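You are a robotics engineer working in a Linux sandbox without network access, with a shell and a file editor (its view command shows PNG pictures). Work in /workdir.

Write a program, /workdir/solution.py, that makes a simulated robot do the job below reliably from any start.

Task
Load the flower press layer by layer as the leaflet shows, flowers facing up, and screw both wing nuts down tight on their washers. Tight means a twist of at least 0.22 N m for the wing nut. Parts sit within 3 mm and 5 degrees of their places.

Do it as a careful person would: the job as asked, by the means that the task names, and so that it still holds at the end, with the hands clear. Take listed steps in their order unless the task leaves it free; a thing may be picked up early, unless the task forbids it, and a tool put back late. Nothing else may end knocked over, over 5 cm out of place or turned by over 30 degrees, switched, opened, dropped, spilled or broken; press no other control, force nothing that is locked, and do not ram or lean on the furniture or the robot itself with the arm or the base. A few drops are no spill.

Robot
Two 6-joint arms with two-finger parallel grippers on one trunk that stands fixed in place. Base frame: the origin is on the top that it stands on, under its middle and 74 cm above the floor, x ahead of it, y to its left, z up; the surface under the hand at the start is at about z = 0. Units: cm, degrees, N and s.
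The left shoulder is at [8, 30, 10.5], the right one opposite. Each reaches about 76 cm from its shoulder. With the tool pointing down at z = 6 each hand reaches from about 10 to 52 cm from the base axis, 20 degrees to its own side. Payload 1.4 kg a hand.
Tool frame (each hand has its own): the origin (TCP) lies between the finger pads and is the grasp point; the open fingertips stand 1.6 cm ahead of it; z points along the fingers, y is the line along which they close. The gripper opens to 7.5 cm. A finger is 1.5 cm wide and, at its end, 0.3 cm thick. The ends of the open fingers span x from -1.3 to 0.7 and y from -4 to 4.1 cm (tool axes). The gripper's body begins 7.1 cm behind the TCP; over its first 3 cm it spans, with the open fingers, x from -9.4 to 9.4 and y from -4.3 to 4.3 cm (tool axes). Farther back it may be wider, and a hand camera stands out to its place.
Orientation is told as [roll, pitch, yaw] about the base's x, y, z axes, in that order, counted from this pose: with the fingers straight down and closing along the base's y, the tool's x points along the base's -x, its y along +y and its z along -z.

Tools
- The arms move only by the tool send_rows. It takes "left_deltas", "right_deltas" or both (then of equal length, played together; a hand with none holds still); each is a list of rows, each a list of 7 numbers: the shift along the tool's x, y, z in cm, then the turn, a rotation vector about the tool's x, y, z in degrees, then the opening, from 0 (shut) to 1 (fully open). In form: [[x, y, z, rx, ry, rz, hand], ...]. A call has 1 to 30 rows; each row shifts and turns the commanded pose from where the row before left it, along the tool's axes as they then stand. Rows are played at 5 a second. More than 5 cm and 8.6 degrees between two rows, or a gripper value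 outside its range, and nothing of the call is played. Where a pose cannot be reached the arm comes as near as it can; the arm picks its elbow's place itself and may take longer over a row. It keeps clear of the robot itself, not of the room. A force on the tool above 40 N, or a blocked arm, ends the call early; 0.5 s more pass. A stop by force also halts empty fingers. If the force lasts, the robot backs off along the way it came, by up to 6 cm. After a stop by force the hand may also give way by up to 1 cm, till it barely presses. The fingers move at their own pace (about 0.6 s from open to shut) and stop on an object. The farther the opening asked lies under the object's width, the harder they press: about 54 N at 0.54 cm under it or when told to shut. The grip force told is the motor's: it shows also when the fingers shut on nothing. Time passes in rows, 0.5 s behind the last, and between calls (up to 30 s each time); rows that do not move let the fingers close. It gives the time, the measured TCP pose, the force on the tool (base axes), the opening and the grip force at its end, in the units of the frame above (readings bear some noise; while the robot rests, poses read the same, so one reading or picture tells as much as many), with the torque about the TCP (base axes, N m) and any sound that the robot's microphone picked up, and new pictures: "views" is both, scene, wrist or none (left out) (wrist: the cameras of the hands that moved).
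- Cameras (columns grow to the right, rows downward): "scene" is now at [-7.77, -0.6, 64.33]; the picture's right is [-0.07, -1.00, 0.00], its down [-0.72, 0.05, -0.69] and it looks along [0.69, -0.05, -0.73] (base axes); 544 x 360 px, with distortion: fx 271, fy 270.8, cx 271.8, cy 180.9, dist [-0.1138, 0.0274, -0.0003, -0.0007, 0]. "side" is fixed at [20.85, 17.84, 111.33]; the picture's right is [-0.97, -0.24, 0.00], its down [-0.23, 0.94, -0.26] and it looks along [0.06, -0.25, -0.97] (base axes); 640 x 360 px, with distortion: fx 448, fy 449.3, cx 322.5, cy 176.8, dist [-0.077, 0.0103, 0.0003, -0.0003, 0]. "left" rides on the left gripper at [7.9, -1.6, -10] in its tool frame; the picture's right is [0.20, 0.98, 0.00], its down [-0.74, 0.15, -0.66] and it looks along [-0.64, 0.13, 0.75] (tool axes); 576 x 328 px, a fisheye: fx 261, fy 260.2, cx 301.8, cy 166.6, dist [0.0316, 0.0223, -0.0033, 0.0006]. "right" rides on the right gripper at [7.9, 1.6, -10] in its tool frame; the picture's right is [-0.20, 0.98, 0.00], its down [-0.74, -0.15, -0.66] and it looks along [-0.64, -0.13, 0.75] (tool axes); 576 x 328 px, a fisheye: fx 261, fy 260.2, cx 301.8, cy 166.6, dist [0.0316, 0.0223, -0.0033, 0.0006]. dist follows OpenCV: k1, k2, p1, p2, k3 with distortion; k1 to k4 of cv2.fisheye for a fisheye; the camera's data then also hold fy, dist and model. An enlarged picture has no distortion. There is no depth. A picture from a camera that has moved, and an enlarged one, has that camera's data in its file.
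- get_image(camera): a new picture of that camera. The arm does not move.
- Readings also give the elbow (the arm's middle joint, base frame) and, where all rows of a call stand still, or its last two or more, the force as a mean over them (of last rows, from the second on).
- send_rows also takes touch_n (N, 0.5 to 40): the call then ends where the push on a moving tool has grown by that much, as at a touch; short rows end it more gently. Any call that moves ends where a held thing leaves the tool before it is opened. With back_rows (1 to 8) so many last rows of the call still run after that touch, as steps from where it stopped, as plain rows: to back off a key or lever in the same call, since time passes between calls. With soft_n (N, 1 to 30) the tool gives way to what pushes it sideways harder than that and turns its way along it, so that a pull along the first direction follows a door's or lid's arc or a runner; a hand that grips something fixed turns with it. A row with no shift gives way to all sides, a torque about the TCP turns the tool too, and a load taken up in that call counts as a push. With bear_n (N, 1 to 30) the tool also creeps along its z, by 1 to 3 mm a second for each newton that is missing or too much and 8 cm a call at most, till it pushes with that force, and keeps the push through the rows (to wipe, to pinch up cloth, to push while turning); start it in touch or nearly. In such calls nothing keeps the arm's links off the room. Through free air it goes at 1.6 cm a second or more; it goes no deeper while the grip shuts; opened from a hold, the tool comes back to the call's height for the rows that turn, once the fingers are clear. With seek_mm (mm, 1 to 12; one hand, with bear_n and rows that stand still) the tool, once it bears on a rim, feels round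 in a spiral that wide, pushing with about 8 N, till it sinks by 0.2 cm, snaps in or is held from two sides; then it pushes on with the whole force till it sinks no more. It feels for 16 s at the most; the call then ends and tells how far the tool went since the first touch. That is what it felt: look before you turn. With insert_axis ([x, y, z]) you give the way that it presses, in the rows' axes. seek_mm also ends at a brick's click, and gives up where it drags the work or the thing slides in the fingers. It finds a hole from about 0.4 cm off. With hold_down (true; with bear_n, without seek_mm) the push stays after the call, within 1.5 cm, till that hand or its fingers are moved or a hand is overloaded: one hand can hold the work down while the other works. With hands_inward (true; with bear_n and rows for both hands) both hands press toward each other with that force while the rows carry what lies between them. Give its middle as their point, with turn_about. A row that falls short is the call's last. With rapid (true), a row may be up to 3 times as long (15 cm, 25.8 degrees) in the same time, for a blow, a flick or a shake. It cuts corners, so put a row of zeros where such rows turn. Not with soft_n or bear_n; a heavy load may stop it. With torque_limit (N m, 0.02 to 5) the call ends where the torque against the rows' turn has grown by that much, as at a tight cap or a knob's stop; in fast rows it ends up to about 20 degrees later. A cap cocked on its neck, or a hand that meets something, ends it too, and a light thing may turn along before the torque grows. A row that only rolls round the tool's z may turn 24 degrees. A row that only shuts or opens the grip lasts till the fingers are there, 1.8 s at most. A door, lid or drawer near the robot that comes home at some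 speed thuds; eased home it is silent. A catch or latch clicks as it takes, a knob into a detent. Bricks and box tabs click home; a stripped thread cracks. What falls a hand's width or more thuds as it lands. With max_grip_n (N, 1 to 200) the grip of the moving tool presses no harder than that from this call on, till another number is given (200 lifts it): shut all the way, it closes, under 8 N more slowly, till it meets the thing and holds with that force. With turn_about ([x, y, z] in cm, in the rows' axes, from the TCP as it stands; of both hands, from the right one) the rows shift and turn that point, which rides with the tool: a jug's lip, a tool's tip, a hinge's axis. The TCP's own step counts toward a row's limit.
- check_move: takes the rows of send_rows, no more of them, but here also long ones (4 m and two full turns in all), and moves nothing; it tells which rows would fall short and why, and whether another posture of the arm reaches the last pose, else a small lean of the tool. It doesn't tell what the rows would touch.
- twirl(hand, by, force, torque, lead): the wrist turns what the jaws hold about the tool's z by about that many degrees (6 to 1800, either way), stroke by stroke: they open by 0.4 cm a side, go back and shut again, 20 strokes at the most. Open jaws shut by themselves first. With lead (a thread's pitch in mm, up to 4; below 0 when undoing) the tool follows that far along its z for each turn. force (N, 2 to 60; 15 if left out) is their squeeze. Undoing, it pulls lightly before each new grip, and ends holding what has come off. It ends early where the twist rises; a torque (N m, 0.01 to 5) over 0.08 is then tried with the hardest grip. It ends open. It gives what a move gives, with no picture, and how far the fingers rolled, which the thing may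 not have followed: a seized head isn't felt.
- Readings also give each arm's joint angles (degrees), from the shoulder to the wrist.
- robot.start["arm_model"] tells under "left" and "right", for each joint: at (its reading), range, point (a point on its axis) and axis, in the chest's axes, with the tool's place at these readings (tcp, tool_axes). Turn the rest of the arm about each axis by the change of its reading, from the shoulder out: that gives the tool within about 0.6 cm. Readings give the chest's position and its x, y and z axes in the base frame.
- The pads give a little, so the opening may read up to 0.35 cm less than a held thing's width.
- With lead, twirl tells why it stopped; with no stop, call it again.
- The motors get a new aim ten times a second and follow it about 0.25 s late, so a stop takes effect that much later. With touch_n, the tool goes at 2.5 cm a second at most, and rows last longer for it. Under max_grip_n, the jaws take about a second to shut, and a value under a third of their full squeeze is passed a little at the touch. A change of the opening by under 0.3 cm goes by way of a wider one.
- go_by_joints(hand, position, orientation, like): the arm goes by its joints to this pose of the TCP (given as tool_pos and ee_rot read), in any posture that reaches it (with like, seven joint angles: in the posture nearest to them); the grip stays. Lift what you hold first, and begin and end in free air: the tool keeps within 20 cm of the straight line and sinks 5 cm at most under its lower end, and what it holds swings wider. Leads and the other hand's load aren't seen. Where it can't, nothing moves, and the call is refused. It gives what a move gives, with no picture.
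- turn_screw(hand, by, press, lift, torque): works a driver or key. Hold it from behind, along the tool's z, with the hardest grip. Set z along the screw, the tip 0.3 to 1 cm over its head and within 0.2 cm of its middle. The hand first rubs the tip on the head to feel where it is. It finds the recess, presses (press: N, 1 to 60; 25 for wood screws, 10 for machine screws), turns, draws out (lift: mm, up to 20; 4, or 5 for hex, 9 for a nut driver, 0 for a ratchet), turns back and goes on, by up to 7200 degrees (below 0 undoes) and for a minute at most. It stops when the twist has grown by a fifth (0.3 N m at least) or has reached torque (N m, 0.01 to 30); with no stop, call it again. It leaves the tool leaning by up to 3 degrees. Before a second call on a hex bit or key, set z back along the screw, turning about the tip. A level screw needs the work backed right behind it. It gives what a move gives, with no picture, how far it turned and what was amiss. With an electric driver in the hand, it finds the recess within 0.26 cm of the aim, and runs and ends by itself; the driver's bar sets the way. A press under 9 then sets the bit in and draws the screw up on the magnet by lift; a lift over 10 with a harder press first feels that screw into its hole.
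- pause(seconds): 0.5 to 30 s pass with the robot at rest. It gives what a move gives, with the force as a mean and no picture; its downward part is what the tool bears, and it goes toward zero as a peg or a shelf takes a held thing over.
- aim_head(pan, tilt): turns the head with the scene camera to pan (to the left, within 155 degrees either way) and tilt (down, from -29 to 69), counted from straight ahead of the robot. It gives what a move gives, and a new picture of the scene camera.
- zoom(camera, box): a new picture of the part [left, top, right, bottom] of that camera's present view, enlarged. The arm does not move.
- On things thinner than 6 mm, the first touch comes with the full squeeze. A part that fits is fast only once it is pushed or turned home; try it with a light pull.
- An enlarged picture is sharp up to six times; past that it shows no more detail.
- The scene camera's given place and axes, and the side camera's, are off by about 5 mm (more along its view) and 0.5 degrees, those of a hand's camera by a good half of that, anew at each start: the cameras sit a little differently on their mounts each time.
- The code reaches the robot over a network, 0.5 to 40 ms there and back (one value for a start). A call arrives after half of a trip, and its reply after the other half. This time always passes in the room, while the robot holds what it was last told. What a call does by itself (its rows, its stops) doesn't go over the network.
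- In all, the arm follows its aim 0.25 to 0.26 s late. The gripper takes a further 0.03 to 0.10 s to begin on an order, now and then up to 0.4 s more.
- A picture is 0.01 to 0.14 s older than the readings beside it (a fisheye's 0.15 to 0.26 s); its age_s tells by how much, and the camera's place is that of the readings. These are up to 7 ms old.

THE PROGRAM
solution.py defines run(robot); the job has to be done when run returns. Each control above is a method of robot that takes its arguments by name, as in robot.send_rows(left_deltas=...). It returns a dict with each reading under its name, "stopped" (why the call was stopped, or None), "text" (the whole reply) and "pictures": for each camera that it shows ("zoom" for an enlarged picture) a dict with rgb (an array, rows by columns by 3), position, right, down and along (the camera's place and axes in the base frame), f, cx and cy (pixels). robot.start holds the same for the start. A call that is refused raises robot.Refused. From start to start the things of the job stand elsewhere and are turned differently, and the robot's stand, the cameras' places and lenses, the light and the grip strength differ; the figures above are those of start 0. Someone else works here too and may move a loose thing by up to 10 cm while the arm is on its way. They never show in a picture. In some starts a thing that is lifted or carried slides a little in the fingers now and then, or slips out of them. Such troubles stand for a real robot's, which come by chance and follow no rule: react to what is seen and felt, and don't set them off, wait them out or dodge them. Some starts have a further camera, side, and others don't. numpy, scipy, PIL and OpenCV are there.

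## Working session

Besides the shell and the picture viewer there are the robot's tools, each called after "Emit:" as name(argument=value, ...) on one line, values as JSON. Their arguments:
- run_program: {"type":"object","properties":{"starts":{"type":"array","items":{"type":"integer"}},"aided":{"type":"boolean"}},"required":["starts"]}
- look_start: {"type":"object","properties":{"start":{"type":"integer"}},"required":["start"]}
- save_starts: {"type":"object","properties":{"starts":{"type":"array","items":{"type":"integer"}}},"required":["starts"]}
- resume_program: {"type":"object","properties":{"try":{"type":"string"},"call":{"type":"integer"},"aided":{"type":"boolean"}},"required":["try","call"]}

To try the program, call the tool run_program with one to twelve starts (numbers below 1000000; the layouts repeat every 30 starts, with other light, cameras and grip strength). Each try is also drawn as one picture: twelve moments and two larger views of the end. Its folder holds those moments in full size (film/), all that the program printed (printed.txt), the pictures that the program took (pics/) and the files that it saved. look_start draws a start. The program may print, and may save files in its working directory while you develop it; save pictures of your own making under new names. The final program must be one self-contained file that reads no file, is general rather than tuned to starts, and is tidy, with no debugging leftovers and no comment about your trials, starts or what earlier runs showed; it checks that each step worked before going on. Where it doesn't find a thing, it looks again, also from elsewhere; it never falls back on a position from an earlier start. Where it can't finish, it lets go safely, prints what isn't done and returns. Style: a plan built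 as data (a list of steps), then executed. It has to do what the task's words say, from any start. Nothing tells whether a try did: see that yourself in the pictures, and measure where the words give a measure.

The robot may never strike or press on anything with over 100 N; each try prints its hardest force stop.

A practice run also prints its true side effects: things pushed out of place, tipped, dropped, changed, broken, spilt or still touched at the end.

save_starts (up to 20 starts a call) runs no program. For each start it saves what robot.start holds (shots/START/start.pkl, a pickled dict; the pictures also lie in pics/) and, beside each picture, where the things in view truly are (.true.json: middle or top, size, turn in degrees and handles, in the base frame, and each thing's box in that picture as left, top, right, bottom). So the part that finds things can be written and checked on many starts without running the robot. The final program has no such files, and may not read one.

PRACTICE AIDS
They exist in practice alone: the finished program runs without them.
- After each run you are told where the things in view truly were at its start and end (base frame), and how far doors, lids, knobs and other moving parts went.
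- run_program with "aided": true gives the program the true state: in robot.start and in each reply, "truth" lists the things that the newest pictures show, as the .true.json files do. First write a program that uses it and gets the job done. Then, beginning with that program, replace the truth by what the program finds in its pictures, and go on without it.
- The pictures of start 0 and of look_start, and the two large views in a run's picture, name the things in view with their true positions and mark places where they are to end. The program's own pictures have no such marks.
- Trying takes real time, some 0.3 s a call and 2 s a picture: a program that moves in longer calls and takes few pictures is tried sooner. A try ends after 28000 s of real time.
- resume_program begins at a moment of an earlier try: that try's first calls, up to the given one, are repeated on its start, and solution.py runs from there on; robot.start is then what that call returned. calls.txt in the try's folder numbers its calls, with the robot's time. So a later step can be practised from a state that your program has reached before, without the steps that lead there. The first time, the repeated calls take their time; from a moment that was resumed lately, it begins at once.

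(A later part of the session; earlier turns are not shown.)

```bash
cd /workdir && cat src/h_job.py
```

```text
# ---------------------------------------------------------------- the job

TIGHT = 0.5
TRIES = 9


def flat_holds(part):
    """Ways to hold a strip or a washer; the cost tells how much worse than the best each is."""
    level, width = part.world, 2 * HALF_WIDTH
    if part.kind == "washer":
        level, width = pose(level[:3, 3], turn(np.degrees(np.cross(Z, level[:3, 2])))), 2 * WASHER_RADIUS
        ways = [(yaw, 0, 0, 0) for yaw in range(-165, 181, 15)]
    else:
        stances = [*itertools.product((20, 10, 0), (2.5, 1, -1, 4)), (30, 2.5), (30, 4), (0, -2.5), (0, -4), (-10, -2.5), (-20, -2.5)]
        ways = [(yaw, lean, np.sign(-yaw) * offset, abs(lean - 20) / 10 + (lean > 20) + abs(offset - 2.5) / 2)
                for yaw in (-90, 90) for lean, offset in stances]
    deepest = {"washer": 0.35, "plate": 0.0}.get(part.kind, 0.55)
    for (yaw, lean, offset, cost), depth in itertools.product(ways, (deepest, 0.2, -0.08)):
        tip = Fingers.TIP * np.cos(np.radians(lean)) + 0.7 * abs(np.sin(np.radians(lean)))
        yield Hold(cost + 6 * abs(deepest - depth), level @ hand_pose([0, offset, tip - depth], yaw, lean), width)


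def nut_holds(nut, contacts, depth, lean_most):
    """Ways to hold a nut between two of its points, so deep in the fingers as the table and the board allow."""
    contacts = carry(nut.world, contacts)
    span, width = unit(contacts[1] - contacts[0]), length(contacts[1] - contacts[0])
    floor, roll = carry(nut.world, nut.shape.corners)[:, 2].min(), np.degrees(np.arcsin(span[2]))
    tips = np.vstack([Fingers(gap).tips() for gap in (width - 0.2, width + 1.1)])
    shares = [0] if abs(roll) < 6 else [share for share in (0, 0.5, 1) if abs(roll * share) < 40 and abs(roll * (1 - share)) < 28]
    for share, flip, lean in itertools.product(shares, (0, 180), range(-lean_most, lean_most + 1, 5)):
        centred = pose(contacts.mean(0), turn(Z * (heading(span) - 90)) @ turn(X * share * roll)) @ hand_pose([0, 0, 0], flip, lean)
        for across, short in ((0, 0), (0.3, 0), (-0.3, 0), (0.6, 0), (0, depth - 0.3)):
            tool = centred @ pose([across, 0, depth - short - Fingers.TIP])
            x, y, z = carry(tool, tips).T
            tool = shifted(tool, Z * max(0, (np.maximum(floor, BOARD_TOP * (outside_board(x, y) < 0)) + 0.1 - z).max()))
            x, _, z = carry(inverse(tool), contacts).T
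            on_pad = np.min([Fingers.TIP - z, 0.62 - x, 0.78 * (x + 0.7) + 0.63 * (Fingers.TIP - z)]) + 0.15
            if on_pad > 0.12:
                yield Hold(1 / min(on_pad, 0.7) + abs(across) + short + ((1 - share) * roll / 14) ** 2, tool, width)


def outermost(nut):
    """Pairs of a nut's points that upright fingers would meet about opposite each other, however it lies."""
    corners = carry(nut.world, nut.shape.corners)
    for yaw in range(0, 180, 10):
        way = turn(Z * yaw)[0]
        ends = [(corners @ way).argmin(), (corners @ way).argmax()]
        if unit(corners[ends[1]] - corners[ends[0]]) @ way > 0.96:
            yield nut.shape.corners[ends]


def askew(nut, tool):
    """The angle between the nut's axis and the hand's."""
    return 180 - slope(inverse(tool) @ nut.world)


class Job(Handling):
    """Carries out the steps of a plan."""

    def __init__(self, robot, plan):
        super().__init__(robot, [step.kind for step in plan if step.action != "tighten"])
        self.remaining, self.tried = list(plan), 0

    def execute(self):
        self.prepare()
        while self.remaining:
            self.attempt(self.remaining[0])
            self.remaining.pop(0)

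    def attempt(self, step):
        for self.tried in range(TRIES):
            try:
                if self.tried:
                    self.recover()
                self.grasp = None
                return getattr(self, step.action)(step)
            except (Trouble, self.robot.Refused) as trouble:
                print(f"{step.action} {step.kind}: {trouble}")
        raise Trouble(f"gave up after {TRIES} tries")

    def recover(self):
        """Empties the hands and forgets where the loose parts lie."""
        self.failed += [self.grasp] if self.grasp else []
        for arm in self.busy_first():
            self.give_back(arm)
        self.loose = []

    def busy_first(self):
        return sorted(self.arms, key=lambda arm: (self.held_by(arm) is None, arm.tool.place[2]))

    def stand_clear(self):
        for arm in self.busy_first():
            try:
                self.give_back(arm)
                self.park(arm)
            except (Trouble, self.robot.Refused) as trouble:
                print(f"The {arm.side} hand could not be parked: {trouble}")

    # ---- putting parts on the bolts

    def seat_of(self, step, part_axes):
        """The seat's pose, turned about the bolt no more than need be."""
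        yaw = heading(part_axes[:, 0])
        return self.bolts.world @ pose(step.seat, turn(Z * (yaw if step.kind in SMALL else 180 * round(yaw / 180))))

    def off_seat(self, frame, step):
        """How far a part's middle, or a hand, is beside the step's seat."""
        return length((frame.place - carry(self.bolts.world, step.seat))[:2])

    def off_bolts(self, part):
        """How far the part's worse hole is from a bolt's axis, and how far above the bolt's top."""
        holes = carry(inverse(self.bolts.world), holes_of(part))
        return np.hypot(holes[:, 0], np.abs(holes[:, 1]) - BOLT_Y).max(), holes[:, 2].max() - BOLT_TOP

    def on_bolt(self, nut):
        return self.off_bolts(nut)[0] < 0.4 and slope(nut.world) < 12

    def look_again(self, part, step):
        """Looks from close by at a part that seems to be at its seat already. Returns whether it was seen."""
        if self.off_seat(part, step) > 1.2:
            return False
        arm = self.turner(step)
        self.calibrate(arm)
        self.travel(arm, hand_pose([0, step.seat[1], BOLT_TOP + 4.5], -60 * arm.sign, 10))
        return self.look_at(arm, part, True)

    def placing(self, arm, step, in_hand, z, yaw=None):
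        """The tool's pose that holds a part over its seat with the underside at a height."""
        if step.kind in SMALL:
            if yaw is None:
                yaw = arm.bearing(step.seat) + 90 if step.kind == "nut" else 45 * arm.sign
            axes = turn(Z * (yaw - heading(in_hand[1, :3]) + 90))
        else:
            axes = turn(Z * (0 if in_hand[0, 1] * arm.sign > 0 else 180))
        return at_height(self.seat_of(step, axes), z) @ inverse(in_hand)

    def line_up(self, arm, part, step):
        for height in (1.5, 0.45, 0.45, 0.45):
            self.go(arm, self.placing(arm, step, part.local, BOLT_TOP + height), 0.08 if height < 1 else 0.4)
            self.look_in_hand(arm, part)
            if height < 1 and self.off_bolts(part)[0] < (0.06 if part.kind in SMALL else 0.1):
                return

    def thread(self, arm, part, step, depth, enough):
        """Lowers a part's holes by some depth over the tops of the bolts, until they have sunk enough."""
        for _ in range(5):
            self.line_up(arm, part, step)
            arm.touch(self.placing(arm, step, part.local, BOLT_TOP - depth), pace=0.2)
            self.look_in_hand(arm, part)
            aside, above = self.off_bolts(part)
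            if aside < 0.3 and above < -enough:
                return
            arm.move(shifted(arm.tool.local, Z * 1.5), pace=0.5)
        raise Trouble(f"the {part.kind} does not go over the bolt")

    def accept(self, part, step):
        """Takes a part as fitted if it has been seen in its place."""
        above = np.abs(holes_of(part)[:, 2] - step.seat[2]).max()
        if max(self.off_seat(part, step), above, slope(part.world) / 25) > (0.5 if part.kind == "washer" else 0.28):
            return False
        self.loose.remove(part)
        self.wanted.remove(part.kind)
        self.fitted.append(part)
        part.local = at_height(pose(part.place, turn(Z * heading(part.world[:3, 0]))), step.seat[2])
        return True

    # ---- strips and washers

    def flat_options(self, part, step):
        for hold, arm in itertools.product(flat_holds(part), self.arms):
            there = self.placing(arm, step, inverse(hold.tool) @ part.world, BOLT_TOP + 1)
            yield arm, hold._replace(cost=hold.cost + length(step_to(there, hold.tool)[3:]) / 30), there

    def lay(self, step):
        part = self.choose(step)
        if self.look_again(part, step) and self.accept(part, step):
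            return
        arm = self.pick(part, lambda: self.flat_options(part, step))

        def lowest():
            tips = carry(inverse(part.local), Fingers(self.grasp.width).tips())[:, 2].min()
            return step.seat[2] + max(0, -tips) + 0.15

        depth = min(1.0, BOLT_TOP - lowest())
        self.thread(arm, part, step, depth, 0.35 * depth)
        arm.touch(self.placing(arm, step, part.local, lowest()), pace=0.4)
        self.let_go(arm, part)
        arm.move(at_height(arm.tool.local, BOLT_TOP + 3.5), pace=1)
        part.local = self.seat_of(step, part.world[:3, :3])
        if not (self.look_at(arm, part, True) and self.accept(part, step)):
            raise Trouble(f"the {part.kind} does not lie in its place")

    # ---- standing a nut up

    def nut_options(self, nut, turner):
        """Best is a hold on the wing tips along the nut's axis by the arm that is to turn it; next, one to stand it up from."""
        if self.on_bolt(nut):
            raise Trouble("the nut is on a bolt and must not be lifted")
        ways = [(WING_TIPS, WING_GRIP, 45, 0), (BOSS_SIDES, 0.45, 45, 0), (BOSS_ENDS, 0.45, 45, 9)]
        ways += [(contacts, WING_GRIP, 5, 7) for contacts in outermost(nut)]
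        for contacts, depth, lean_most, extra in ways:
            for hold, arm in itertools.product(nut_holds(nut, contacts, depth, lean_most), self.arms):
                angle = askew(nut, hold.tool)
                if angle <= 12 and arm is turner and contacts is WING_TIPS:
                    cost = angle / 4
                else:
                    cost = 6 + extra + angle / 25 + np.clip(angle - 70, 0, 30) / 6 + (180 - slope(hold.tool)) / 30
                yield arm, hold._replace(cost=hold.cost + cost), hold.tool

    def plan_rest(self, arm, nut, turner):
        """A pose to let the nut go in: so that it stands up, or else so that it lies with its wings toward the arm."""
        stack = heights(np.zeros((1, 3)), [self.press] + self.fitted)[0]
        spots = [(x, y, BOARD_TOP) for x in (-7, -15.5) for y in (-13, -6, 0, 6, 13)] + [(0, y, stack) for y in (-3, -1.5, 0, 1.5, 3)]
        into_hand, options = inverse(nut.local), []
        turns = [turn(unit(np.cross(Z, nut.local[2, :3])) * tilt) for tilt in (0, 8, 16, 24)] + [turn(Y * LYING), turn(Y * -LYING)]
        turns += [(tool @ nut.local)[:3, :3] for tool in (self.grasp.tool, hand_pose([0, 0, 0], 0))]
        for spot, yaw, tilted in itertools.product(spots, range(0, 360, 15), turns):
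            axes = turn(Z * yaw) @ tilted
            rest = pose(spot - Z * (nut.shape.corners @ axes[2]).min(), axes)
            lean, raised = 180 - slope(rest @ into_hand), spot[2] > BOARD_TOP
            cost = (lean / 35) ** 2 + raised + sum(max(0, length((spot - a.shoulder)[:2]) / 6 - 5.5) ** 2 for a in {arm, turner})
            if slope(rest) < 45:
                cost += (slope(rest) / 13) ** 2
            else:
                cost += 20 + abs(wrapped(heading(-axes[:, 2]) - turner.bearing(spot))) / 10 + abs(spot[0] + 7) / 3
            if lean < (75 if raised else 55) and not (raised and slope(rest) > 45):
                options.append((cost, len(options), rest, raised))
        for _, _, rest, raised in sorted(options):
            tool, gap = rest @ into_hand, self.grasp.width + 1.8
            if (arm.room_at(tool) > 2 and self.clearance(Thing("nut", nut.shape, shifted(rest, 0.7 * Z)), [nut]) > 0.6
                    and self.hand_clearance(shifted(tool, 0.4 * Z), gap, nut) > 0.25 and self.body_clearance(tool) > 0.8
                    and (raised or self.press_clearance(tool, gap) > 1) and self.may_travel(arm, tool, 3.5)):
                return rest
        raise Trouble("there is no place to stand the nut up")

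    def stand_up(self, arm, nut, turner):
        """Sets the held nut down so that the arm that is to turn it can take it along its axis."""
        self.travel(arm, shifted(arm.tool.local, 3 * Z))
        self.look_at(arm, nut, True)
        rest, planned = self.plan_rest(arm, nut, turner), nut.local
        for height in (3, 1):
            self.go(arm, shifted(rest, Z * height) @ inverse(nut.local), 0.5 if height > 1 else 0.2)
            self.look_at(arm, nut, True)
            if apart(nut.local, planned) > 1.4:
                nut.local = planned
        arm.touch(shifted(rest, -0.2 * Z) @ inverse(nut.local), pace=0.3)
        self.let_go(arm, nut)
        arm.move(shifted(arm.tool.local, 4 * Z), pace=1)
        if slope(rest) < 45:
            foot = carry(rest, nut.shape.corners)[:, 2].min()
            nut.local = at_height(pose(rest[:3, 3], turn(Z * (heading(rest[:3, 1]) - 90))), foot)

    def fetch_nut(self, nut, turner):
        """Ends with the nut in the hand that is to turn it, held along its axis."""
        for _ in range(5):
            for arm in self.arms:
                self.park(arm)
            before = nut.local
            seen = self.confirm_nut(nut, self.head)
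            nut.local = nut.local if seen else before
            try:
                if unrest(nut.world) > 17 and self.tried % 2 == 0 and not self.on_bolt(nut):
                    raise Cramped("the nut leans on something")
                arm = self.pick(nut, lambda: self.nut_options(nut, turner), nut.middle if seen else None)
            except Cramped:
                self.push_free(nut)
                raise
            if arm is turner and askew(nut, arm.tool.local) < 15 and self.grasp.width > 3.7:
                return
            self.stand_up(arm, nut, turner)
        raise Trouble("the nut does not stand up")

    # ---- turning a nut

    def turner(self, step):
        return min(self.arms, key=lambda arm: length(arm.shoulder - step.seat))

    def wrench(self, step, z, yaw):
        """The tool's pose on a nut whose underside is at a height on the step's bolt."""
        return self.bolts.world @ hand_pose([*step.seat[:2], z + WING_TIPS[0, 2] - WING_GRIP + Fingers.TIP], yaw)

    def take_wings(self, arm, nut, step, look):
        """Brings the open hand round a nut on its bolt, wound back as far as may be, and grips. Returns the hand's yaw."""
        def yaw():
            middle = arm.bearing(step.seat) + 20
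            return middle + wrapped(heading(nut.world[:3, 0]) - middle, 180)

        def look_on_bolt():
            if not (self.look_at(arm, nut, True) and self.on_bolt(nut)):
                raise Trouble("the nut does not sit on its bolt")

        arm.opening = (WING_SPAN + 1.6) / 7.5
        if arm.in_step and length(arm.tool.place - self.wrench(step, nut.place[2], 0)[:3, 3]) < 1:
            arm.move(self.wrench(step, nut.place[2], yaw()), pace=1.5)
            if look:
                look_on_bolt()
        else:
            self.calibrate(arm)
            self.travel(arm, self.wrench(step, nut.place[2] + 2.5, yaw()))
            look_on_bolt()
        for _ in range(2):
            if apart(arm.tool.local, self.wrench(step, nut.place[2], yaw())) > 0.9 or self.off_seat(arm.tool, step) > 0.2:
                self.go(arm, self.wrench(step, nut.place[2], yaw()), 0.15)
                look_on_bolt()
        start = heading(arm.tool.local[:3, 1]) - 90
        arm.grip(0, 200)
        if abs(arm.gap - WING_SPAN + 0.15) > 0.25:
            arm.grip(WING_SPAN + 1.6)
            raise Trouble("the fingers did not meet the nut's wings")
        return yaw() + wrapped(start - yaw())

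    def screw_on(self, step):
        arm, nut = self.turner(step), self.choose(step)
        end = arm.bearing(step.seat) - 90
        if not (self.look_again(nut, step) and self.on_bolt(nut)):
            self.fetch_nut(nut, arm)
            self.thread(arm, nut, step, 0.6, 0.07)
            arm.touch(self.placing(arm, step, nut.local, BOLT_TOP - 0.7, end), pace=1.4, torque_limit=0.15)
            self.let_go(arm, nut)
            nut.local = at_height(self.seat_of(step, nut.world[:3, :3]), BOLT_TOP - 0.25)
        self.grasp, stops = None, 0
        for stroke in range(30):
            start = self.take_wings(arm, nut, step, stroke % 3 == 0)
            stopped = arm.touch(self.wrench(step, nut.place[2] - 0.2, end), pace=1.5, torque_limit=0.15)["stopped"]
            yaw = end + wrapped(heading(arm.tool.local[:3, 1]) - 90 - end - 90) + 90
            nut.local = at_height(self.seat_of(step, turn(Z * yaw)), nut.place[2] - PITCH * (start - yaw) / 360)
            arm.grip(WING_SPAN + 1.6)
            if stopped:
                arm.move(shifted(arm.tool.local, 2.5 * Z), pace=1)
                if self.look_at(arm, nut, True) and self.accept(nut, step):
                    return
                if (stops := stops + 1) > 3:
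                    break
        raise Trouble("the nut does not run down to its washer")

    def tighten(self, step):
        """Turns on in small steps until the wrist's torque, which includes its friction, is well above the twist asked."""
        arm = self.turner(step)
        nut = min((part for part in self.fitted if part.kind == "nut"), key=lambda part: self.off_seat(part, step))
        end = arm.bearing(step.seat) - 112
        for _ in range(8):
            yaw, twists = self.take_wings(arm, nut, step, True), [0, 0]
            while yaw > end and min(twists[-2:]) < TIGHT and arm.gap > WING_SPAN - 0.4 and arm.in_step:
                yaw -= 3 if twists[-1] > 0.3 else 6
                twists.append(arm.touch(self.wrench(step, nut.place[2], yaw))[arm.side + "_torque"][2])
            yaw = heading(arm.tool.local[:3, 1]) - 90
            arm.ease()
            arm.grip(WING_SPAN + 1.6)
            nut.local = pose(nut.local[:3, 3], turn(Z * yaw))
            if min(twists[-2:]) >= TIGHT:
                arm.move(at_height(arm.tool.local, TRAVEL_Z), pace=1)
                return
        raise Trouble("the nut does not get tight")


def run(robot):
    plan = make_plan()
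    job = Job(robot, plan)
    try:
        job.execute()
    except (Trouble, robot.Refused) as trouble:
        print(f"Stopped: {trouble}. Not done:", ", ".join(f"{step.action} {step.kind}" for step in job.remaining))
    finally:
        job.stand_clear()
```

```bash
cd /workdir && cat src/g_job.py && cat src/a_base.py
```

```text
# ---------------------------------------------------------------- handling things

Step = collections.namedtuple("Step", "action kind seat")
Hold = collections.namedtuple("Hold", "cost tool width")
Grasp = collections.namedtuple("Grasp", "arm tool width gap")
SMALL = ("washer", "nut")


def make_plan():
    """The leaflet's steps; a seat is the middle of the part's underside on the press."""
    plan, z = [], BASE_TOP
    for kind in ("card", "yellow sheet", "blotter", "card", "blue sheet", "blotter", "plate"):
        plan.append(Step("lay", kind, (0, 0, z)))
        z += THICKNESS[kind] - 0.01
    plan += [Step("lay", "washer", (0, y, z)) for y in (BOLT_Y, -BOLT_Y)]
    z += THICKNESS["washer"]
    plan += [Step(action, "nut", (0, y, z)) for action in ("screw_on", "tighten") for y in (BOLT_Y, -BOLT_Y)]
    return plan


def holes_of(part):
    return carry(part.world, [[0, 0, 0]] if part.kind in SMALL else [[0, -BOLT_Y, 0], [0, BOLT_Y, 0]])


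def apart(one, other):
    """How unlike two poses are, ten degrees counting as a centimetre."""
    return length(step_to(one, other) * [1, 1, 1, 0.1, 0.1, 0.1])


class Handling(Workplace):
    """Moves the hands about, finds parts, picks them up and puts them down."""

    def __init__(self, robot, wanted):
        super().__init__(robot)
        self.wanted, self.grasp, self.failed = wanted, None, []

    # ---- getting about

    def route(self, arm, target):
        here = arm.tool.local
        step = step_to(target, here)
        if length(step[:2]) < 2.5 and length(step[3:]) < 12:
            return [target]
        return [at_height(p, max(TRAVEL_Z, p[2, 3])) for p in (here, target)] + [target]

    def make_way(self, arm, target):
        """Parks the other arm, unless the target lies far out at this arm's own side."""
        for other in self.arms:
            if other is not arm and length(other.tool.place - self.parking(other)[:3, 3]) > 3 and target[1, 3] * arm.sign < 34:
                self.park(other)

    def travel(self, arm, target):
        if not arm.in_step:
            if arm.tool.place[2] < TRAVEL_Z - 1:
                arm.move(at_height(arm.tool.local, TRAVEL_Z))
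            arm.regain_step()
        self.make_way(arm, target)
        arm.move(*self.route(arm, target), pace=2.5)
        self.check_hold(arm)
        if not arm.in_step:
            raise Trouble(f"the {arm.side} arm did not get through")

    def may_travel(self, arm, target, margin):
        self.make_way(arm, target)
        return arm.may_go(self.route(arm, target), margin)

    def parking(self, arm):
        """A pose out at the arm's own side, clear of the head's view of the board."""
        x, y, _ = carry(self.base.local, [35, 30 * arm.sign, 0])
        return hand_pose([min(x, -2), arm.sign * max(arm.sign * y, 36), TRAVEL_Z], 0)

    def park(self, arm):
        if length(arm.tool.place - self.parking(arm)[:3, 3]) > 1.5:
            self.travel(arm, self.parking(arm))

    def check_hold(self, arm):
        part = self.held_by(arm)
        if part and (arm.lost_hold or abs(arm.gap + 0.1 - self.grasp.width) > 0.7):
            raise Trouble(f"the {part.kind} is no longer held as it was")

    def go(self, arm, target, within=0.1):
        if self.body_clearance(target) < -0.2:
            raise Trouble(f"there is no room for the {arm.side} hand")
        if length(step_to(target, arm.tool.local) * [1, 1, 0.5, 0.1, 0.1, 0.1]) > 1:
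            self.travel(arm, shifted(target, 1.5 * Z))
        arm.approach(target, within)
        self.check_hold(arm)
        if not arm.in_step:
            self.travel(arm, shifted(target, 1.5 * Z))
            arm.approach(target, within)

    # ---- looking around

    def prepare(self):
        self.spot_board()
        for arm in self.arms:
            arm.find_mount()
        for aside in (0, 12, -12):
            for arm in self.arms:
                self.park(arm)
            self.aim_head([-6, aside, BOARD_TOP])
            self.spot_board()
            views = self.overview()
            if self.locate_head(views) > 0.6:
                self.find_parts([self.balanced(view) for view in views], self.wanted)
                return
        raise Trouble("the press was not found")

    def calibrate(self, arm):
        """Lets a hand that has not worked yet see where it truly is."""
        for x, y, lean in ((-4, 18, 20), (-7, 14, 10), (-2, 24, 25), (-8, 20, 0)):
            if len(arm.calibration.angles) == 0:
                self.travel(arm, hand_pose([x, y * arm.sign, TRAVEL_Z], -90 * arm.sign, lean))
                self.locate_hand(arm)
        if len(arm.calibration.angles) == 0:
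            raise Trouble(f"the {arm.side} hand's camera does not recognise the board")

    def survey(self, kind):
        """Looks for the loose parts anew with the head and, while none of this kind shows, with the hands."""
        for arm in self.arms:
            self.park(arm)
        self.loose, views = [], self.overview()
        marks = [self.bolts, ([self.press] + self.stack)[-1]]
        if max(fit(views, marks, {self.head: [0] * 6}, self.things, (2,)).values())[0] < 0.25:
            raise Trouble("the press does not stand in its guides")
        self.find_parts(views, self.wanted)
        for (x, y), arm in itertools.product(((-14, 8), (-14, 26), (2, 26), (2, 8), (-22, 14)), self.arms):
            target = hand_pose([x, y * arm.sign, TRAVEL_Z + 2], -70 * arm.sign, -10)
            if not any(part.kind == kind for part in self.loose) and arm.room_at(target) > -10:
                self.calibrate(arm)
                self.travel(arm, target)
                self.find_parts([self.locate_hand(arm)], self.wanted)

    def choose(self, step):
        if sum(part.kind == step.kind for part in self.loose) < self.wanted.count(step.kind):
            self.survey(step.kind)
        parts = [part for part in self.loose if part.kind == step.kind]
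        if not parts:
            raise Trouble(f"no {step.kind} was found")
        rival = np.multiply(step.seat, [1, -1, 1])
        return min(parts, key=lambda part: 1.1 * length(part.place - step.seat) - length(part.place - rival) - 0.1 * part.place[2])

    # ---- picking up and putting down

    def best_grasp(self, part, options, so_far):
        """Of (arm, hold, pose it must also reach), the cheapest that is in reach and leaves the fingers room."""
        queue, barred = [], []
        for arm, (cost, tool, width), there in options:
            change = min(apart(tool, so_far.tool), 4) if so_far and so_far.arm is arm else 4
            wrists = np.array([carry(p, [0, 0, -16]) for p in (tool, there)])
            cramped = max(0, 15 - carry(inverse(self.base.local), wrists[0])[0])
            stretched = max(0, length(wrists - arm.shoulder).max() - 44)
            cost += change + 0.05 * length(tool[:2, 3] - arm.shoulder[:2]) + 0.8 * cramped + (stretched / 3) ** 2
            cost += sum(3 * np.exp(-apart(tool, old.tool) / 3) for old in self.failed if old.arm is arm)
            heapq.heappush(queue, (cost, len(queue), 0.3, arm, tool, width, there, change))
        while queue:
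            cost, index, room, *option = heapq.heappop(queue)
            arm, tool, width, there, change = option
            if any(other is arm and apart(tool, old) < reach for other, old, reach in barred):
                continue
            if min(arm.room_at(tool), arm.room_at(there) + 4.5 * (part.kind in SMALL and there is not tool)) < 0.5:
                barred.append((arm, tool, 0.45))
                continue
            raised = shifted(tool, room * Z)
            gap = next((gap for gap in (width + 1.8, width + 0.9) if self.hand_clearance(raised, gap, part) > room + 0.02), None)
            if gap is None or self.hand_clearance(raised, width, part) < room:
                if room:
                    heapq.heappush(queue, (cost + 4, index, 0, *option))
            elif change < 0.3 or self.may_travel(arm, tool, 0.7 if change < 0.7 else 3.5):
                return Grasp(arm, tool, width, gap)
            else:
                barred.append((arm, tool, 0.9))
        raise Cramped(f"the {part.kind} cannot be taken where it lies")

    def pick(self, part, options, earlier=None):
        """Looks at a part from close by and takes it. options() gives the holds for it as it then lies."""
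        self.grasp, height = self.best_grasp(part, options(), None), 3.5
        for _ in range(8):
            arm = self.grasp.arm
            self.calibrate(arm)
            arm.opening = min(1.0, self.grasp.gap / 7.5)
            self.go(arm, shifted(self.grasp.tool, Z * height), 0.6 if height > 2 else 0.15)
            if not self.look_at(arm, part, False, earlier):
                raise Trouble(f"the {part.kind} is not where it was")
            self.grasp = self.best_grasp(part, options(), self.grasp)
            miss = apart(shifted(self.grasp.tool, Z * height), self.grasp.arm.tool.local)
            if height < 1 and miss < 0.8:
                break
            height = 0.9 if miss < 3 else 3.5
        else:
            raise Trouble(f"the hand does not get into place over the {part.kind}")
        _, tool, _, gap = self.grasp
        arm.opening = min(1.0, gap / 7.5)
        touching = self.hand_clearance(shifted(tool, -0.15 * Z), gap, part) < 0
        arm.touch(shifted(tool, -0.3 * touching * Z), pace=0.5)
        if abs(arm.tool.place[2] - tool[2, 3]) > 0.15:
            arm.touch(shifted(tool, -0.3 * touching * Z))
        arm.grip(0, 30 if part.kind in SMALL else 25)
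        part.attach(arm.tool)
        part.local = shifted(part.local, -Y * carry(part.local, part.shape.middle)[1])
        self.check_hold(arm)
        return arm

    def plan_push(self, part):
        """An arm, and the first and last pose of its shut fingers, to push a part to open, level ground."""
        corners = carry(part.world, part.shape.corners)
        floor, top, options = corners[:, 2].min(), corners[:, 2].max(), []
        for direction in range(0, 360, 30):
            way = turn(Z * direction)[:, 0]
            goal = part.middle + 2.5 * way
            level = np.mean(np.abs(heights(goal + grid((3, 0.5), (3, 0.5), 0), self.things_but(part)) - floor) < 0.4)
            for z, yaw, arm in itertools.product(np.arange(floor + 0.25, top - 0.2, 0.1), (90, -90, 180), self.arms):
                met = corners[corners[:, 2] > z + 0.15]
                first = met[met @ way < (met @ way).min() + 0.3].mean(0)
                ends = [at_height(hand_pose(first + run * way, direction + yaw), z + Fingers.TIP) for run in (-1.6, 2.5)]
                cost = z - 10 * level + 0.1 * abs(goal[0] + 12) + 0.03 * length(goal - arm.shoulder) + length(np.cross(first - goal, way)[2:])
                options.append((cost, len(options), arm, ends))
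        for _, _, arm, (start, end) in sorted(options):
            stations = [shifted(start, share * (end - start)[:3, 3] + 0.15 * Z) for share in (0, 0.33, 0.67, 1)]
            if (all(self.hand_clearance(p, 0, part if index else None) > 0.17 for index, p in enumerate(stations))
                    and all(arm.room_at(p) > 1 and self.may_travel(arm, p, 2) for p in (end, start))):
                return arm, start, end
        raise Trouble(f"the {part.kind} can neither be taken nor pushed free")

    def push_free(self, part):
        arm, start, end = self.plan_push(part)
        self.calibrate(arm)
        arm.opening = 0.5
        self.go(arm, shifted(start, 2.5 * Z), 0.3)
        self.look_at(arm, part)
        arm.grip(0, 5)
        for target in (start, end, shifted(end, 2.5 * Z)):
            arm.touch(target, pace=0.5)
        arm.grip(4)

    def look_in_hand(self, arm, part):
        self.check_hold(arm)
        if not self.look_at(arm, part, True):
            raise Trouble(f"the {part.kind} cannot be made out in the hand")

    def let_go(self, arm, part):
        part.attach(None)
        arm.grip(max(arm.gap, self.grasp.width) + 1.5)

    def give_back(self, arm):
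        """Puts what the hand holds down where it was taken, and lifts the empty hand clear."""
        part = self.held_by(arm)
        if part:
            self.loose.remove(part)
            if arm.gap > 0.15 and not arm.lost_hold:
                self.travel(arm, shifted(self.grasp.tool, 2 * Z))
                arm.touch(shifted(self.grasp.tool, 0.2 * Z), pace=0.5)
            self.let_go(arm, part)
        self.travel(arm, at_height(arm.tool.local, max(TRAVEL_Z, arm.tool.place[2])))
"""Loads the flower press as its leaflet shows and screws both wing nuts tight.

Lengths are in cm and angles in degrees. The working frame is the drawing board's: its origin is
on the table under the press, its y axis runs along the press. Poses are 4 x 4 matrices.
"""
import collections
import functools
import heapq
import itertools

import cv2
import numpy as np
from scipy import ndimage, optimize, spatial

X, Y, Z = np.eye(3)
DOWN = np.diag([-1.0, 1.0, -1.0])


class Trouble(Exception):
    """A step did not work out."""


class Cramped(Trouble):
    """There is no way to take a part where it lies."""


# ---------------------------------------------------------------- poses

def turn(vector):
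    return cv2.Rodrigues(np.radians(np.asarray(vector, float)))[0]


def turn_of(matrix):
    sine = (matrix - matrix.T)[[2, 0, 1], [1, 2, 0]] / 2
    cosine = (np.trace(matrix) - 1) / 2
    if cosine < -0.9:
        return np.degrees(cv2.Rodrigues(np.ascontiguousarray(matrix))[0].ravel())
    size = np.linalg.norm(sine) + 1e-15
    return np.degrees(sine / size * np.arctan2(size, cosine))


def squared(matrix):
    u, _, v = np.linalg.svd(np.asarray(matrix, float))
    return u @ v


def pose(place=(0, 0, 0), axes=np.eye(3)):
    result = np.eye(4)
    result[:3, :3], result[:3, 3] = axes, place
    return result


def inverse(p):
    return pose(-p[:3, :3].T @ p[:3, 3], p[:3, :3].T)


def carry(p, points):
    return np.asarray(points, float) @ p[:3, :3].T + p[:3, 3]


def nudged(p, step):
    """The pose shifted by step[:3] and turned about its own origin by step[3:]."""
    return pose(p[:3, 3] + step[:3], turn(step[3:6]) @ p[:3, :3])


def shifted(p, shift):
    return pose(p[:3, 3] + shift, p[:3, :3])


def step_to(target, start):
    return np.r_[target[:3, 3] - start[:3, 3], turn_of(target[:3, :3] @ start[:3, :3].T)]


def heading(vector):
    return np.degrees(np.arctan2(vector[1], vector[0]))


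def slope(p):
    """The angle between the pose's z axis and the vertical."""
    return np.degrees(np.arccos(np.clip(p[2, 2], -1, 1)))


def wrapped(angle, period=360):
    return (angle + period / 2) % period - period / 2


def length(vector):
    return np.linalg.norm(vector, axis=-1)


def unit(vector):
    return vector / (length(vector)[..., None] + 1e-12)


def grid(*spans):
    """All combinations of values, each span given as (reach, step) or as 0."""
    values = [np.arange(-round(s[0] / s[1]), round(s[0] / s[1]) + 1) * s[1] if s else [0.0] for s in spans]
    return np.array(list(itertools.product(*values)))


class Frame:
    """A pose relative to a parent frame, or to the board."""

    def __init__(self, local, parent=None):
        self.local, self.parent = local, parent

    @property
    def world(self):
        return self.local if self.parent is None else self.parent.world @ self.local

    @property
    def place(self):
        return self.world[:3, 3]

    def attach(self, parent):
        self.local = self.world if parent is None else inverse(parent.world) @ self.world
        self.parent = parent
```

```bash
cd /workdir && cat src/b_shapes.py && cat src/c_vision.py
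```

```text
# ---------------------------------------------------------------- shapes of the things

def line(start, end, spacing=0.3, trim=0.12):
    """Points along an edge, and the step from each to the next."""
    start, end = np.array(start, float), np.array(end, float)
    span = length(end - start)
    count = max(1, int(span / spacing))
    margin = min(0.5, max(trim / span, 0.5 / count))
    return start + np.linspace(margin, 1 - margin, count)[:, None] * (end - start), np.tile((end - start) / count, (count, 1))


def ring(middle, radius, count=20):
    angle = np.arange(count) * 2 * np.pi / count
    out = np.c_[np.cos(angle), np.sin(angle), 0 * angle]
    return middle + radius * out, np.cross(Z, out) * radius * 2 * np.pi / count


def joined(pieces):
    return tuple(np.concatenate(column) for column in zip(*pieces))


def box(one, other):
    return np.array(list(itertools.product(*zip(one, other))), float)


def post(x, y, radius, foot, top, sides=16):
    return np.vstack([ring(np.array([x, y, z]), radius, sides)[0] for z in (foot, top)])


class Shape:
    """Convex solids, each given by its corners, and the level rims (x, y, z, radius) of holes."""

    def __init__(self, solids, rims=(), spacing=0.3):
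        self.solids, self.corners = solids, np.vstack(solids)
        self.rims = [ring(np.array(rim[:3]), rim[3], 20) for rim in rims]
        planes, edges = [], []
        for solid in solids:
            hull = spatial.ConvexHull(solid)
            planes.append(np.unique(hull.equations.round(6), axis=0))
            for i, j in np.argwhere(hull.neighbors > np.arange(len(hull.neighbors))[:, None]):
                faces = hull.equations[[i, hull.neighbors[i, j]]]
                cosine = faces[0, :3] @ faces[1, :3]
                if cosine < 0.9999:
                    ends = solid[np.delete(hull.simplices[i], j)]
                    points, steps = line(*ends, min(spacing, max(0.12, length(ends[1] - ends[0]) / 20)), 0.4 * spacing)
                    edges.append((points, steps, np.tile(faces, (len(points), 1, 1)), np.full(len(points), cosine < 0.5)))
        self.points, self.steps, self.faces, self.sharp = joined(edges)
        self.planes, self.firsts = np.vstack(planes), np.cumsum([0] + [len(p) for p in planes[:-1]])
        self.middle = (self.corners.min(0) + self.corners.max(0)) / 2
        self.radius = length(self.corners - self.middle).max()

    def outline(self, eye):
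        facing = (self.faces @ np.r_[eye, 1] > 0).sum(1)
        shown = (facing == 1) | ((facing == 2) & self.sharp)
        return joined([(self.points[shown], self.steps[shown])] + self.rims)

    def cast(self, points, ends):
        """At what share of its way to an end each line from a point last leaves a solid; 0 if it meets none."""
        here = points @ self.planes[:, :3].T + self.planes[:, 3] + 0.02
        rise = (ends - points) @ self.planes[:, :3].T + 1e-9
        enter = np.maximum.reduceat(np.where(rise < 0, -here / rise, 0), self.firsts, 1)
        leave = np.minimum.reduceat(np.where(rise > 0, -here / rise, 1), self.firsts, 1)
        return np.where(leave > np.maximum(enter, 0), leave, 0).max(1)

    def hides(self, points, eye):
        hidden = length(np.cross(unit(points - eye), self.middle - eye)) < self.radius
        if hidden.any():
            hidden[hidden] = self.cast(points[hidden], eye) > 0
        return hidden

    def clearance(self, points):
        """About how far each point lies outside the solids."""
        return np.maximum.reduceat(points @ self.planes[:, :3].T + self.planes[:, 3], self.firsts, 1).min(1)


class Thing(Frame):
    def __init__(self, kind, shape, local, parent=None):
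        super().__init__(local, parent)
        self.kind, self.shape = kind, shape

    @property
    def middle(self):
        return carry(self.world, self.shape.middle)


def heights(points, things):
    """The height of the highest surface at each point's x and y."""
    feet, tops = points * [1, 1, 0], np.zeros(len(points))
    for thing in things:
        into = inverse(thing.world)
        tops = np.maximum(tops, 20 * thing.shape.cast(carry(into, feet), carry(into, feet + 20 * Z)))
    return np.where(tops > 0, tops + 0.02, 0)


BOARD_TOP, RAIL_TOP, BASE_TOP, BOLT_TOP, PEG_TOP = 1.8, 2.6, 3.8, 8.5, 2.7
BOARD_BOX = np.array([[-19.49, -37.93, 0], [13.4, 37.93, BOARD_TOP]])
HALF_WIDTH, HALF_LENGTH, BOLT_Y = 2.6, 8.8, 7.3
WASHER_RADIUS, BOSS_RADIUS, BOSS_HEIGHT, WING_SPAN = 1.095, 0.75, 1.01, 4.0
WING = [(0.6, 0.2), (1.205, 0.42), (1.99, 1.305), (1.95, 1.84), (1.855, 2.045), (1.665, 2.155), (1.195, 2.125),
        (1.065, 2.01), (0.61, 1.015)]
WING_TIPS, WING_GRIP, PITCH = np.array([[0, -1.97, 1.57], [0, 1.97, 1.57]]), 0.87, 0.1
LYING = 116
RESTING_TILTS = np.array([0, 90, LYING])
BOSS_SIDES, BOSS_ENDS = np.array([[-BOSS_RADIUS, 0, 0.65], [BOSS_RADIUS, 0, 0.65]]), np.array([[0, 0, 0], [0, 0, 1.6]])
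THICKNESS = {"card": 0.4, "yellow sheet": 0.4, "blue sheet": 0.4, "blotter": 0.4, "plate": 1.2, "washer": 0.3}


def board_shape():
    slab = box(*BOARD_BOX)
    slab[::2, :2] -= 0.17 * np.sign(slab[::2, :2])
    solids = [slab]
    for s in (-1, 1):
        solids += [post(-11, 9 * s, 0.27, BOARD_TOP, PEG_TOP - 0.07), post(-11, 3 * s, 0.55, BOARD_TOP, PEG_TOP)]
        solids += [box((2.68 * s, -7.48, BOARD_TOP), (3.48 * s, 7.48, 2.7)),
                   box((-1.56, 8.88 * s, BOARD_TOP), (1.56, 9.68 * s, 2.7))]
        solids += [box((-18.3, y - 0.38, BOARD_TOP), (12.4 if s > 0 else 4.1, y + 0.38, RAIL_TOP)) for y in (20.3 * s, 30.7 * s)]
    return Shape(solids)


def press_shape():
    return Shape([box((-HALF_WIDTH, -HALF_LENGTH, BOARD_TOP), (HALF_WIDTH, HALF_LENGTH, BASE_TOP))])


def bolts_shape():
    return Shape([np.vstack([post(0, y, 0.285, BASE_TOP, BOLT_TOP - 0.2), post(0, y, 0.18, BASE_TOP, BOLT_TOP)])
                  for y in (-BOLT_Y, BOLT_Y)], (), 0.15)


@functools.cache
def part_shape(kind):
    """A part's origin is the middle of its underside; a nut's wings stand along its y axis."""
    if kind == "nut":
        wings = [np.array([(x, s * y, z) for y, z in WING for x in (-0.16, 0.16)]) for s in (-1, 1)]
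        return Shape([post(0, 0, BOSS_RADIUS, 0, BOSS_HEIGHT, 32)] + wings, [(0, 0, z, 0.33) for z in (0, BOSS_HEIGHT)], 0.12)
    top = THICKNESS[kind]
    if kind == "washer":
        return Shape([post(0, 0, WASHER_RADIUS, 0, top, 40)], [(0, 0, top, 0.35)], 0.12)
    return Shape([box((-HALF_WIDTH, -HALF_LENGTH, 0), (HALF_WIDTH, HALF_LENGTH, top))],
                 [(0, y, top, 0.4) for y in (-BOLT_Y, BOLT_Y)])


class Fingers:
    """The silhouette of the fingers in the tool's axes, as the hand's camera sees it."""
    TIP = 1.55

    def __init__(self, gap):
        self.gap = gap

    def outline(self, eye):
        pieces = []
        for s in (-1, 1):
            tip, knee, root, front, back, heel = self.placed(s, [
                (0.62, 0.26, 1.48), (0.68, 0.71, -1.29), (0.69, 2.3, -5.1),
                (0.62, 0, 1.48), (-0.7, 0, 1.48), (-4.36, 0.13, -3)])
            pieces += [line(tip, knee, 0.15, 0.3), line(knee, root, 0.2, 0.4), line(tip, front, 0.08, 0.09),
                       line(front, back, 0.2, 0.25), line(back, heel, 0.25, 0.5)]
        return joined(pieces)

    def placed(self, side, points):
        return (np.array(points, float) + [0, self.gap / 2, 0]) * [1, side, 1]

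    def hulls(self):
        """Convex pieces of both fingers, the two tips first."""
        levels = [(self.TIP, -0.7, 0.28), (-1.3, -3.0, 0.72), (-5.8, -6.6, 2.65), (-7.1, -7.6, 2.7)]
        slices = [box((back, 0, z), (0.7, thick, z))[::2] for z, back, thick in levels]
        return [self.placed(s, np.vstack(pair)) for pair in zip(slices, slices[1:]) for s in (-1, 1)]

    def tips(self):
        return np.vstack(self.hulls()[:2])


HAND_BODY = [box((-9.4, y, -10), (1.0, y + 3.5, -6.9)) for y in (-7, -3.5, 0, 3.5)]


@functools.cache
def hand_shape(gap=None):
    """The hand with its camera; given no gap, without the fingers."""
    return Shape(([] if gap is None else Fingers(gap).hulls()) + HAND_BODY + [box((0, -3.5, -15), (9.6, 3.5, -8))])


def gap_between(one, other):
    """About how far two things are from touching."""
    into = inverse(other.world) @ one.world
    least = 3.0
    for points, shape in ((carry(into, one.shape.points), other.shape), (carry(inverse(into), other.shape.points), one.shape)):
        points = points[np.all((points > shape.corners.min(0) - least) & (points < shape.corners.max(0) + least), 1)]
        least = min(least, shape.clearance(points).min(initial=least))
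    return least

# ---------------------------------------------------------------- pictures and model fitting

def camera_pose(picture):
    axes = np.array([picture["right"], picture["down"], picture["along"]], float).T
    return pose(picture["position"], squared(axes))


class View:
    """A picture, the frame of its camera, and a mask of what the robot hides in it."""

    def __init__(self, picture, frame):
        self.frame = frame
        self.image = picture["rgb"].astype(np.float32)
        self.size = np.array(self.image.shape[1::-1])
        self.focal = np.array([picture["f"], picture.get("fy", picture["f"])])
        self.centre = np.array([picture["cx"], picture["cy"]])
        self.model, self.dist = picture.get("model"), picture.get("dist")
        self.mask = np.zeros(self.image.shape[:2], np.uint8)
        self.maps = {}
        self.board_colour = np.array([190.0, 168.0, 138.0])

    def project(self, points):
        """Pixels of points that are given in the camera's axes."""
        k, side = self.dist, points[..., :2]
        if self.model == "fisheye":
            radius = length(side) + 1e-9
            angle = np.minimum(np.arctan2(radius, points[..., 2]), 1.7)
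            a = angle * angle
            flat = side * (angle * (1 + a * (k[0] + a * (k[1] + a * (k[2] + a * k[3])))) / radius)[..., None]
        else:
            flat = side / np.maximum(points[..., 2:], 0.1)
            if k is not None:
                x, y = flat[..., 0], flat[..., 1]
                a = np.minimum(x * x + y * y, 4)
                gain = 1 + a * (k[0] + a * (k[1] + a * k[4]))
                flat = np.stack([x * gain + 2 * k[2] * x * y + k[3] * (a + 2 * x * x),
                                 y * gain + 2 * k[3] * x * y + k[2] * (a + 2 * y * y)], -1)
        return flat * self.focal + self.centre

    def pixels(self, points, frame=None):
        to_camera = inverse(self.frame.world)
        return self.project(carry(to_camera if frame is None else to_camera @ frame.world, points))

    def sample(self, pixels, image=None):
        image = self.image if image is None else image
        where = np.clip(pixels, -1, 4000).reshape(len(pixels), -1, 2).astype(np.float32)
        values = cv2.remap(image, where, None, cv2.INTER_LINEAR, borderMode=cv2.BORDER_REPLICATE)
        return values.reshape(*pixels.shape[:-1], -1)

    def tones(self, colours):
        """Logarithms of green, of red over green and of blue over green, all against the board's."""
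        red, green, blue = np.moveaxis(np.log((colours + 3) / (self.board_colour + 3)), -1, 0)
        return np.stack([green, red - green, blue - green], -1)

    def shows(self, pixels):
        inside = np.all((pixels > 3) & (pixels < self.size - 4), -1)
        at = np.clip(pixels, 0, self.size - 1).astype(int)
        return inside & (self.mask[at[..., 1], at[..., 0]] == 0)

    def hide(self, points, frame=None, margin=2):
        """Masks the convex hull of the points."""
        hull = cv2.convexHull(np.clip(self.pixels(points, frame), -9000, 9000).astype(np.int32))
        cv2.fillConvexPoly(self.mask, hull, 1)
        cv2.polylines(self.mask, [hull], True, 1, 2 * margin)

    def edge_maps(self, blur):
        """Capped edge strength across each of eight directions."""
        if blur not in self.maps:
            smooth = cv2.GaussianBlur(self.image, (0, 0), 1.0)
            gx, gy = cv2.Sobel(smooth, -1, 1, 0) / 8, cv2.Sobel(smooth, -1, 0, 1) / 8
            xx, xy, yy = (gx * gx).sum(2), (gx * gy).sum(2), (gy * gy).sum(2)
            maps = []
            for a in np.arange(8) * np.pi / 8:
                c, s = np.float32(np.cos(a)), np.float32(np.sin(a))
                across = np.sqrt(np.abs(c * c * xx + 2 * c * s * xy + s * s * yy))
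                along = np.sqrt(np.abs(s * s * xx - 2 * c * s * xy + c * c * yy))
                strength = np.clip((across - along) / 12, 0, 1)
                strength[self.mask > 0] = 0.1
                maps.append(cv2.GaussianBlur(strength, (0, 0), blur))
            self.maps[blur] = np.array(maps)
        return self.maps[blur]


class Trace:
    """The stretches of a thing's outline that a view should show."""

    def __init__(self, view, thing, others):
        self.view, self.thing = view, thing
        eye = view.frame.place
        points, steps = thing.shape.outline(carry(inverse(thing.world), eye))
        at = view.pixels(points, thing)
        seen = view.shows(at)
        for other in others:
            if seen.any():
                into = inverse(other.world)
                seen[seen] = ~other.shape.hides(carry(into @ thing.world, points[seen]), carry(into, eye))
        self.points, self.at = points[seen], at[seen]
        self.lengthwise = np.abs(unit(steps[seen])[:, 1]) > 0.9
        along = (view.pixels(self.points + 0.05 * steps[seen], thing) - self.at) * 20
        self.weight = np.minimum(length(along) / 3, 1)
        self.along = unit(along)
        self.normal = self.along[:, ::-1] * [-1, 1]

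    def snap(self, reach):
        """Finds, across the outline, the clearest edge within so many pixels."""
        offsets = np.arange(-reach - 3, reach + 3.01, 0.5)
        lines = (self.at[:, None, None] + offsets[:, None, None] * self.normal[:, None, None]
                 + np.array([-1.0, 0, 1.0])[:, None] * self.along[:, None, None])
        profile = self.view.sample(lines).mean(2)
        strength = length(ndimage.gaussian_filter1d(profile, 1.6, axis=1, order=1)) * 2
        peak = np.zeros(strength.shape, bool)
        peak[:, 1:-1] = (strength[:, 1:-1] >= strength[:, :-2]) & (strength[:, 1:-1] > strength[:, 2:])
        worth = peak * np.sqrt(strength) * np.exp(-0.5 * (offsets / reach) ** 2) * (np.abs(offsets) <= reach)
        best, row = np.clip(worth.argmax(1), 1, len(offsets) - 2), np.arange(len(self.at))
        before, top, after = (strength[row, best + i] for i in (-1, 0, 1))
        offset = offsets[best] + 0.5 * np.clip(0.5 * (before - after) / (before - 2 * top + after - 1e-9), -1, 1)
        self.edge = self.at + offset[:, None] * self.normal
        self.trust = self.weight * np.clip(top / 3 - 1, 0, 1) * (np.abs(offset) <= reach) * self.view.shows(self.edge)

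    def misses(self):
        return ((self.view.pixels(self.points, self.thing) - self.edge) * self.normal).sum(1)


def traces_of(views, things, others):
    traces = [Trace(view, thing, others) for view in views for thing in things]
    return [trace for trace in traces if len(trace.points) > 2]


def search(views, things, frame, steps, others=(), blur=1.5):
    """Moves the frame by that one of the steps which lays the outlines best on edges."""
    traces, start = traces_of(views, things, others), frame.local
    scores = np.zeros(len(steps))
    for trace in traces:
        stride = max(1, len(trace.points) * len(steps) // 400000, int(0.7 / trace.weight.mean()))
        trace.points, trace.weight = trace.points[::stride], trace.weight[::stride] * stride
        trace.bin = np.round(np.arctan2(*trace.normal[::stride].T[::-1]) / (np.pi / 8)).astype(int) % 8
    candidates = [nudged(start, step) for step in steps]
    placed = {}
    for used in {t.thing for t in traces} | {t.view.frame for t in traces}:
        worlds = []
        for frame.local in candidates if depends(used, frame) else [start]:
            worlds.append(used.world)
        placed[used] = np.array(worlds)
    for trace in traces:
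        into = np.linalg.inv(placed[trace.view.frame]) @ placed[trace.thing]
        at = trace.view.project(trace.points @ into[:, :3, :3].transpose(0, 2, 1) + into[:, None, :3, 3])
        at = np.clip(np.rint(at), 0, trace.view.size - 1).astype(int)
        scores += trace.view.edge_maps(blur)[trace.bin, at[..., 1], at[..., 0]] @ trace.weight
    frame.local = candidates[int(scores.argmax())] if traces else start
    return scores.max() / (sum(trace.weight.sum() for trace in traces) + 1e-9)


def depends(frame, ancestor):
    return frame is not None and (frame is ancestor or depends(frame.parent, ancestor))


def fit(views, things, free, others=(), reaches=(6, 4, 3, 2, 2), expected=None):
    """Adjusts the free frames, {frame: spreads}, until the outlines lie on edges.

    Returns each thing's agreement with the views.
    """
    expected = {frame: frame.local for frame in free} | (expected or {})
    spread = np.concatenate([np.asarray(s, float) for s in free.values()]) + 1e-4
    traces = []
    for reach in reaches:
        traces = traces_of(views, things, others)
        if not traces:
            break
        for trace in traces:
            trace.snap(reach)
        misses = [trace.misses() for trace in traces]
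        columns = []
        for frame in free:
            start = frame.local
            moved = [depends(t.thing, frame) != depends(t.view.frame, frame) for t in traces]
            for axis in np.eye(6):
                frame.local = nudged(start, 1e-3 * axis)
                columns.append(np.concatenate([(t.misses() - miss) * 1e3 if moves else 0 * miss
                                               for t, miss, moves in zip(traces, misses, moved)]))
            frame.local = start
        jacobian, miss = np.array(columns).T, np.concatenate(misses)
        trust = np.concatenate([trace.trust for trace in traces])
        off = np.concatenate([step_to(frame.local, expected[frame]) for frame in free])
        step = np.zeros(len(off))
        for scale in reach * np.array([0.6, 0.45, 0.3, 0.25, 0.25]):
            weight = trust / (1 + ((miss + jacobian @ step) / scale) ** 2) / (1 + scale ** 2)
            normal = jacobian.T @ (jacobian * weight[:, None]) + np.diag(spread ** -2)
            step = -np.linalg.solve(normal, jacobian.T @ (weight * miss) + off / spread ** 2)
        for frame, part in zip(free, step.reshape(-1, 6)):
            frame.local = nudged(frame.local, part)
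    return {thing: agreement([trace for trace in traces if trace.thing is thing]) for thing in things}


def agreement(traces):
    """The share of an outline that lies on edges, lengthwise or crosswise if that is less, and how much of it shows."""
    if not traces:
        return 0.0, 0.0
    met, shown, lengthwise = joined([(t.trust * (np.abs(t.misses()) < 1.2), t.weight, t.lengthwise) for t in traces])
    shares = [met[group].sum() / shown[group].sum() for group in (lengthwise, ~lengthwise) if shown[group].sum() > 12]
    return min(shares, default=0.0), shown.sum()
```

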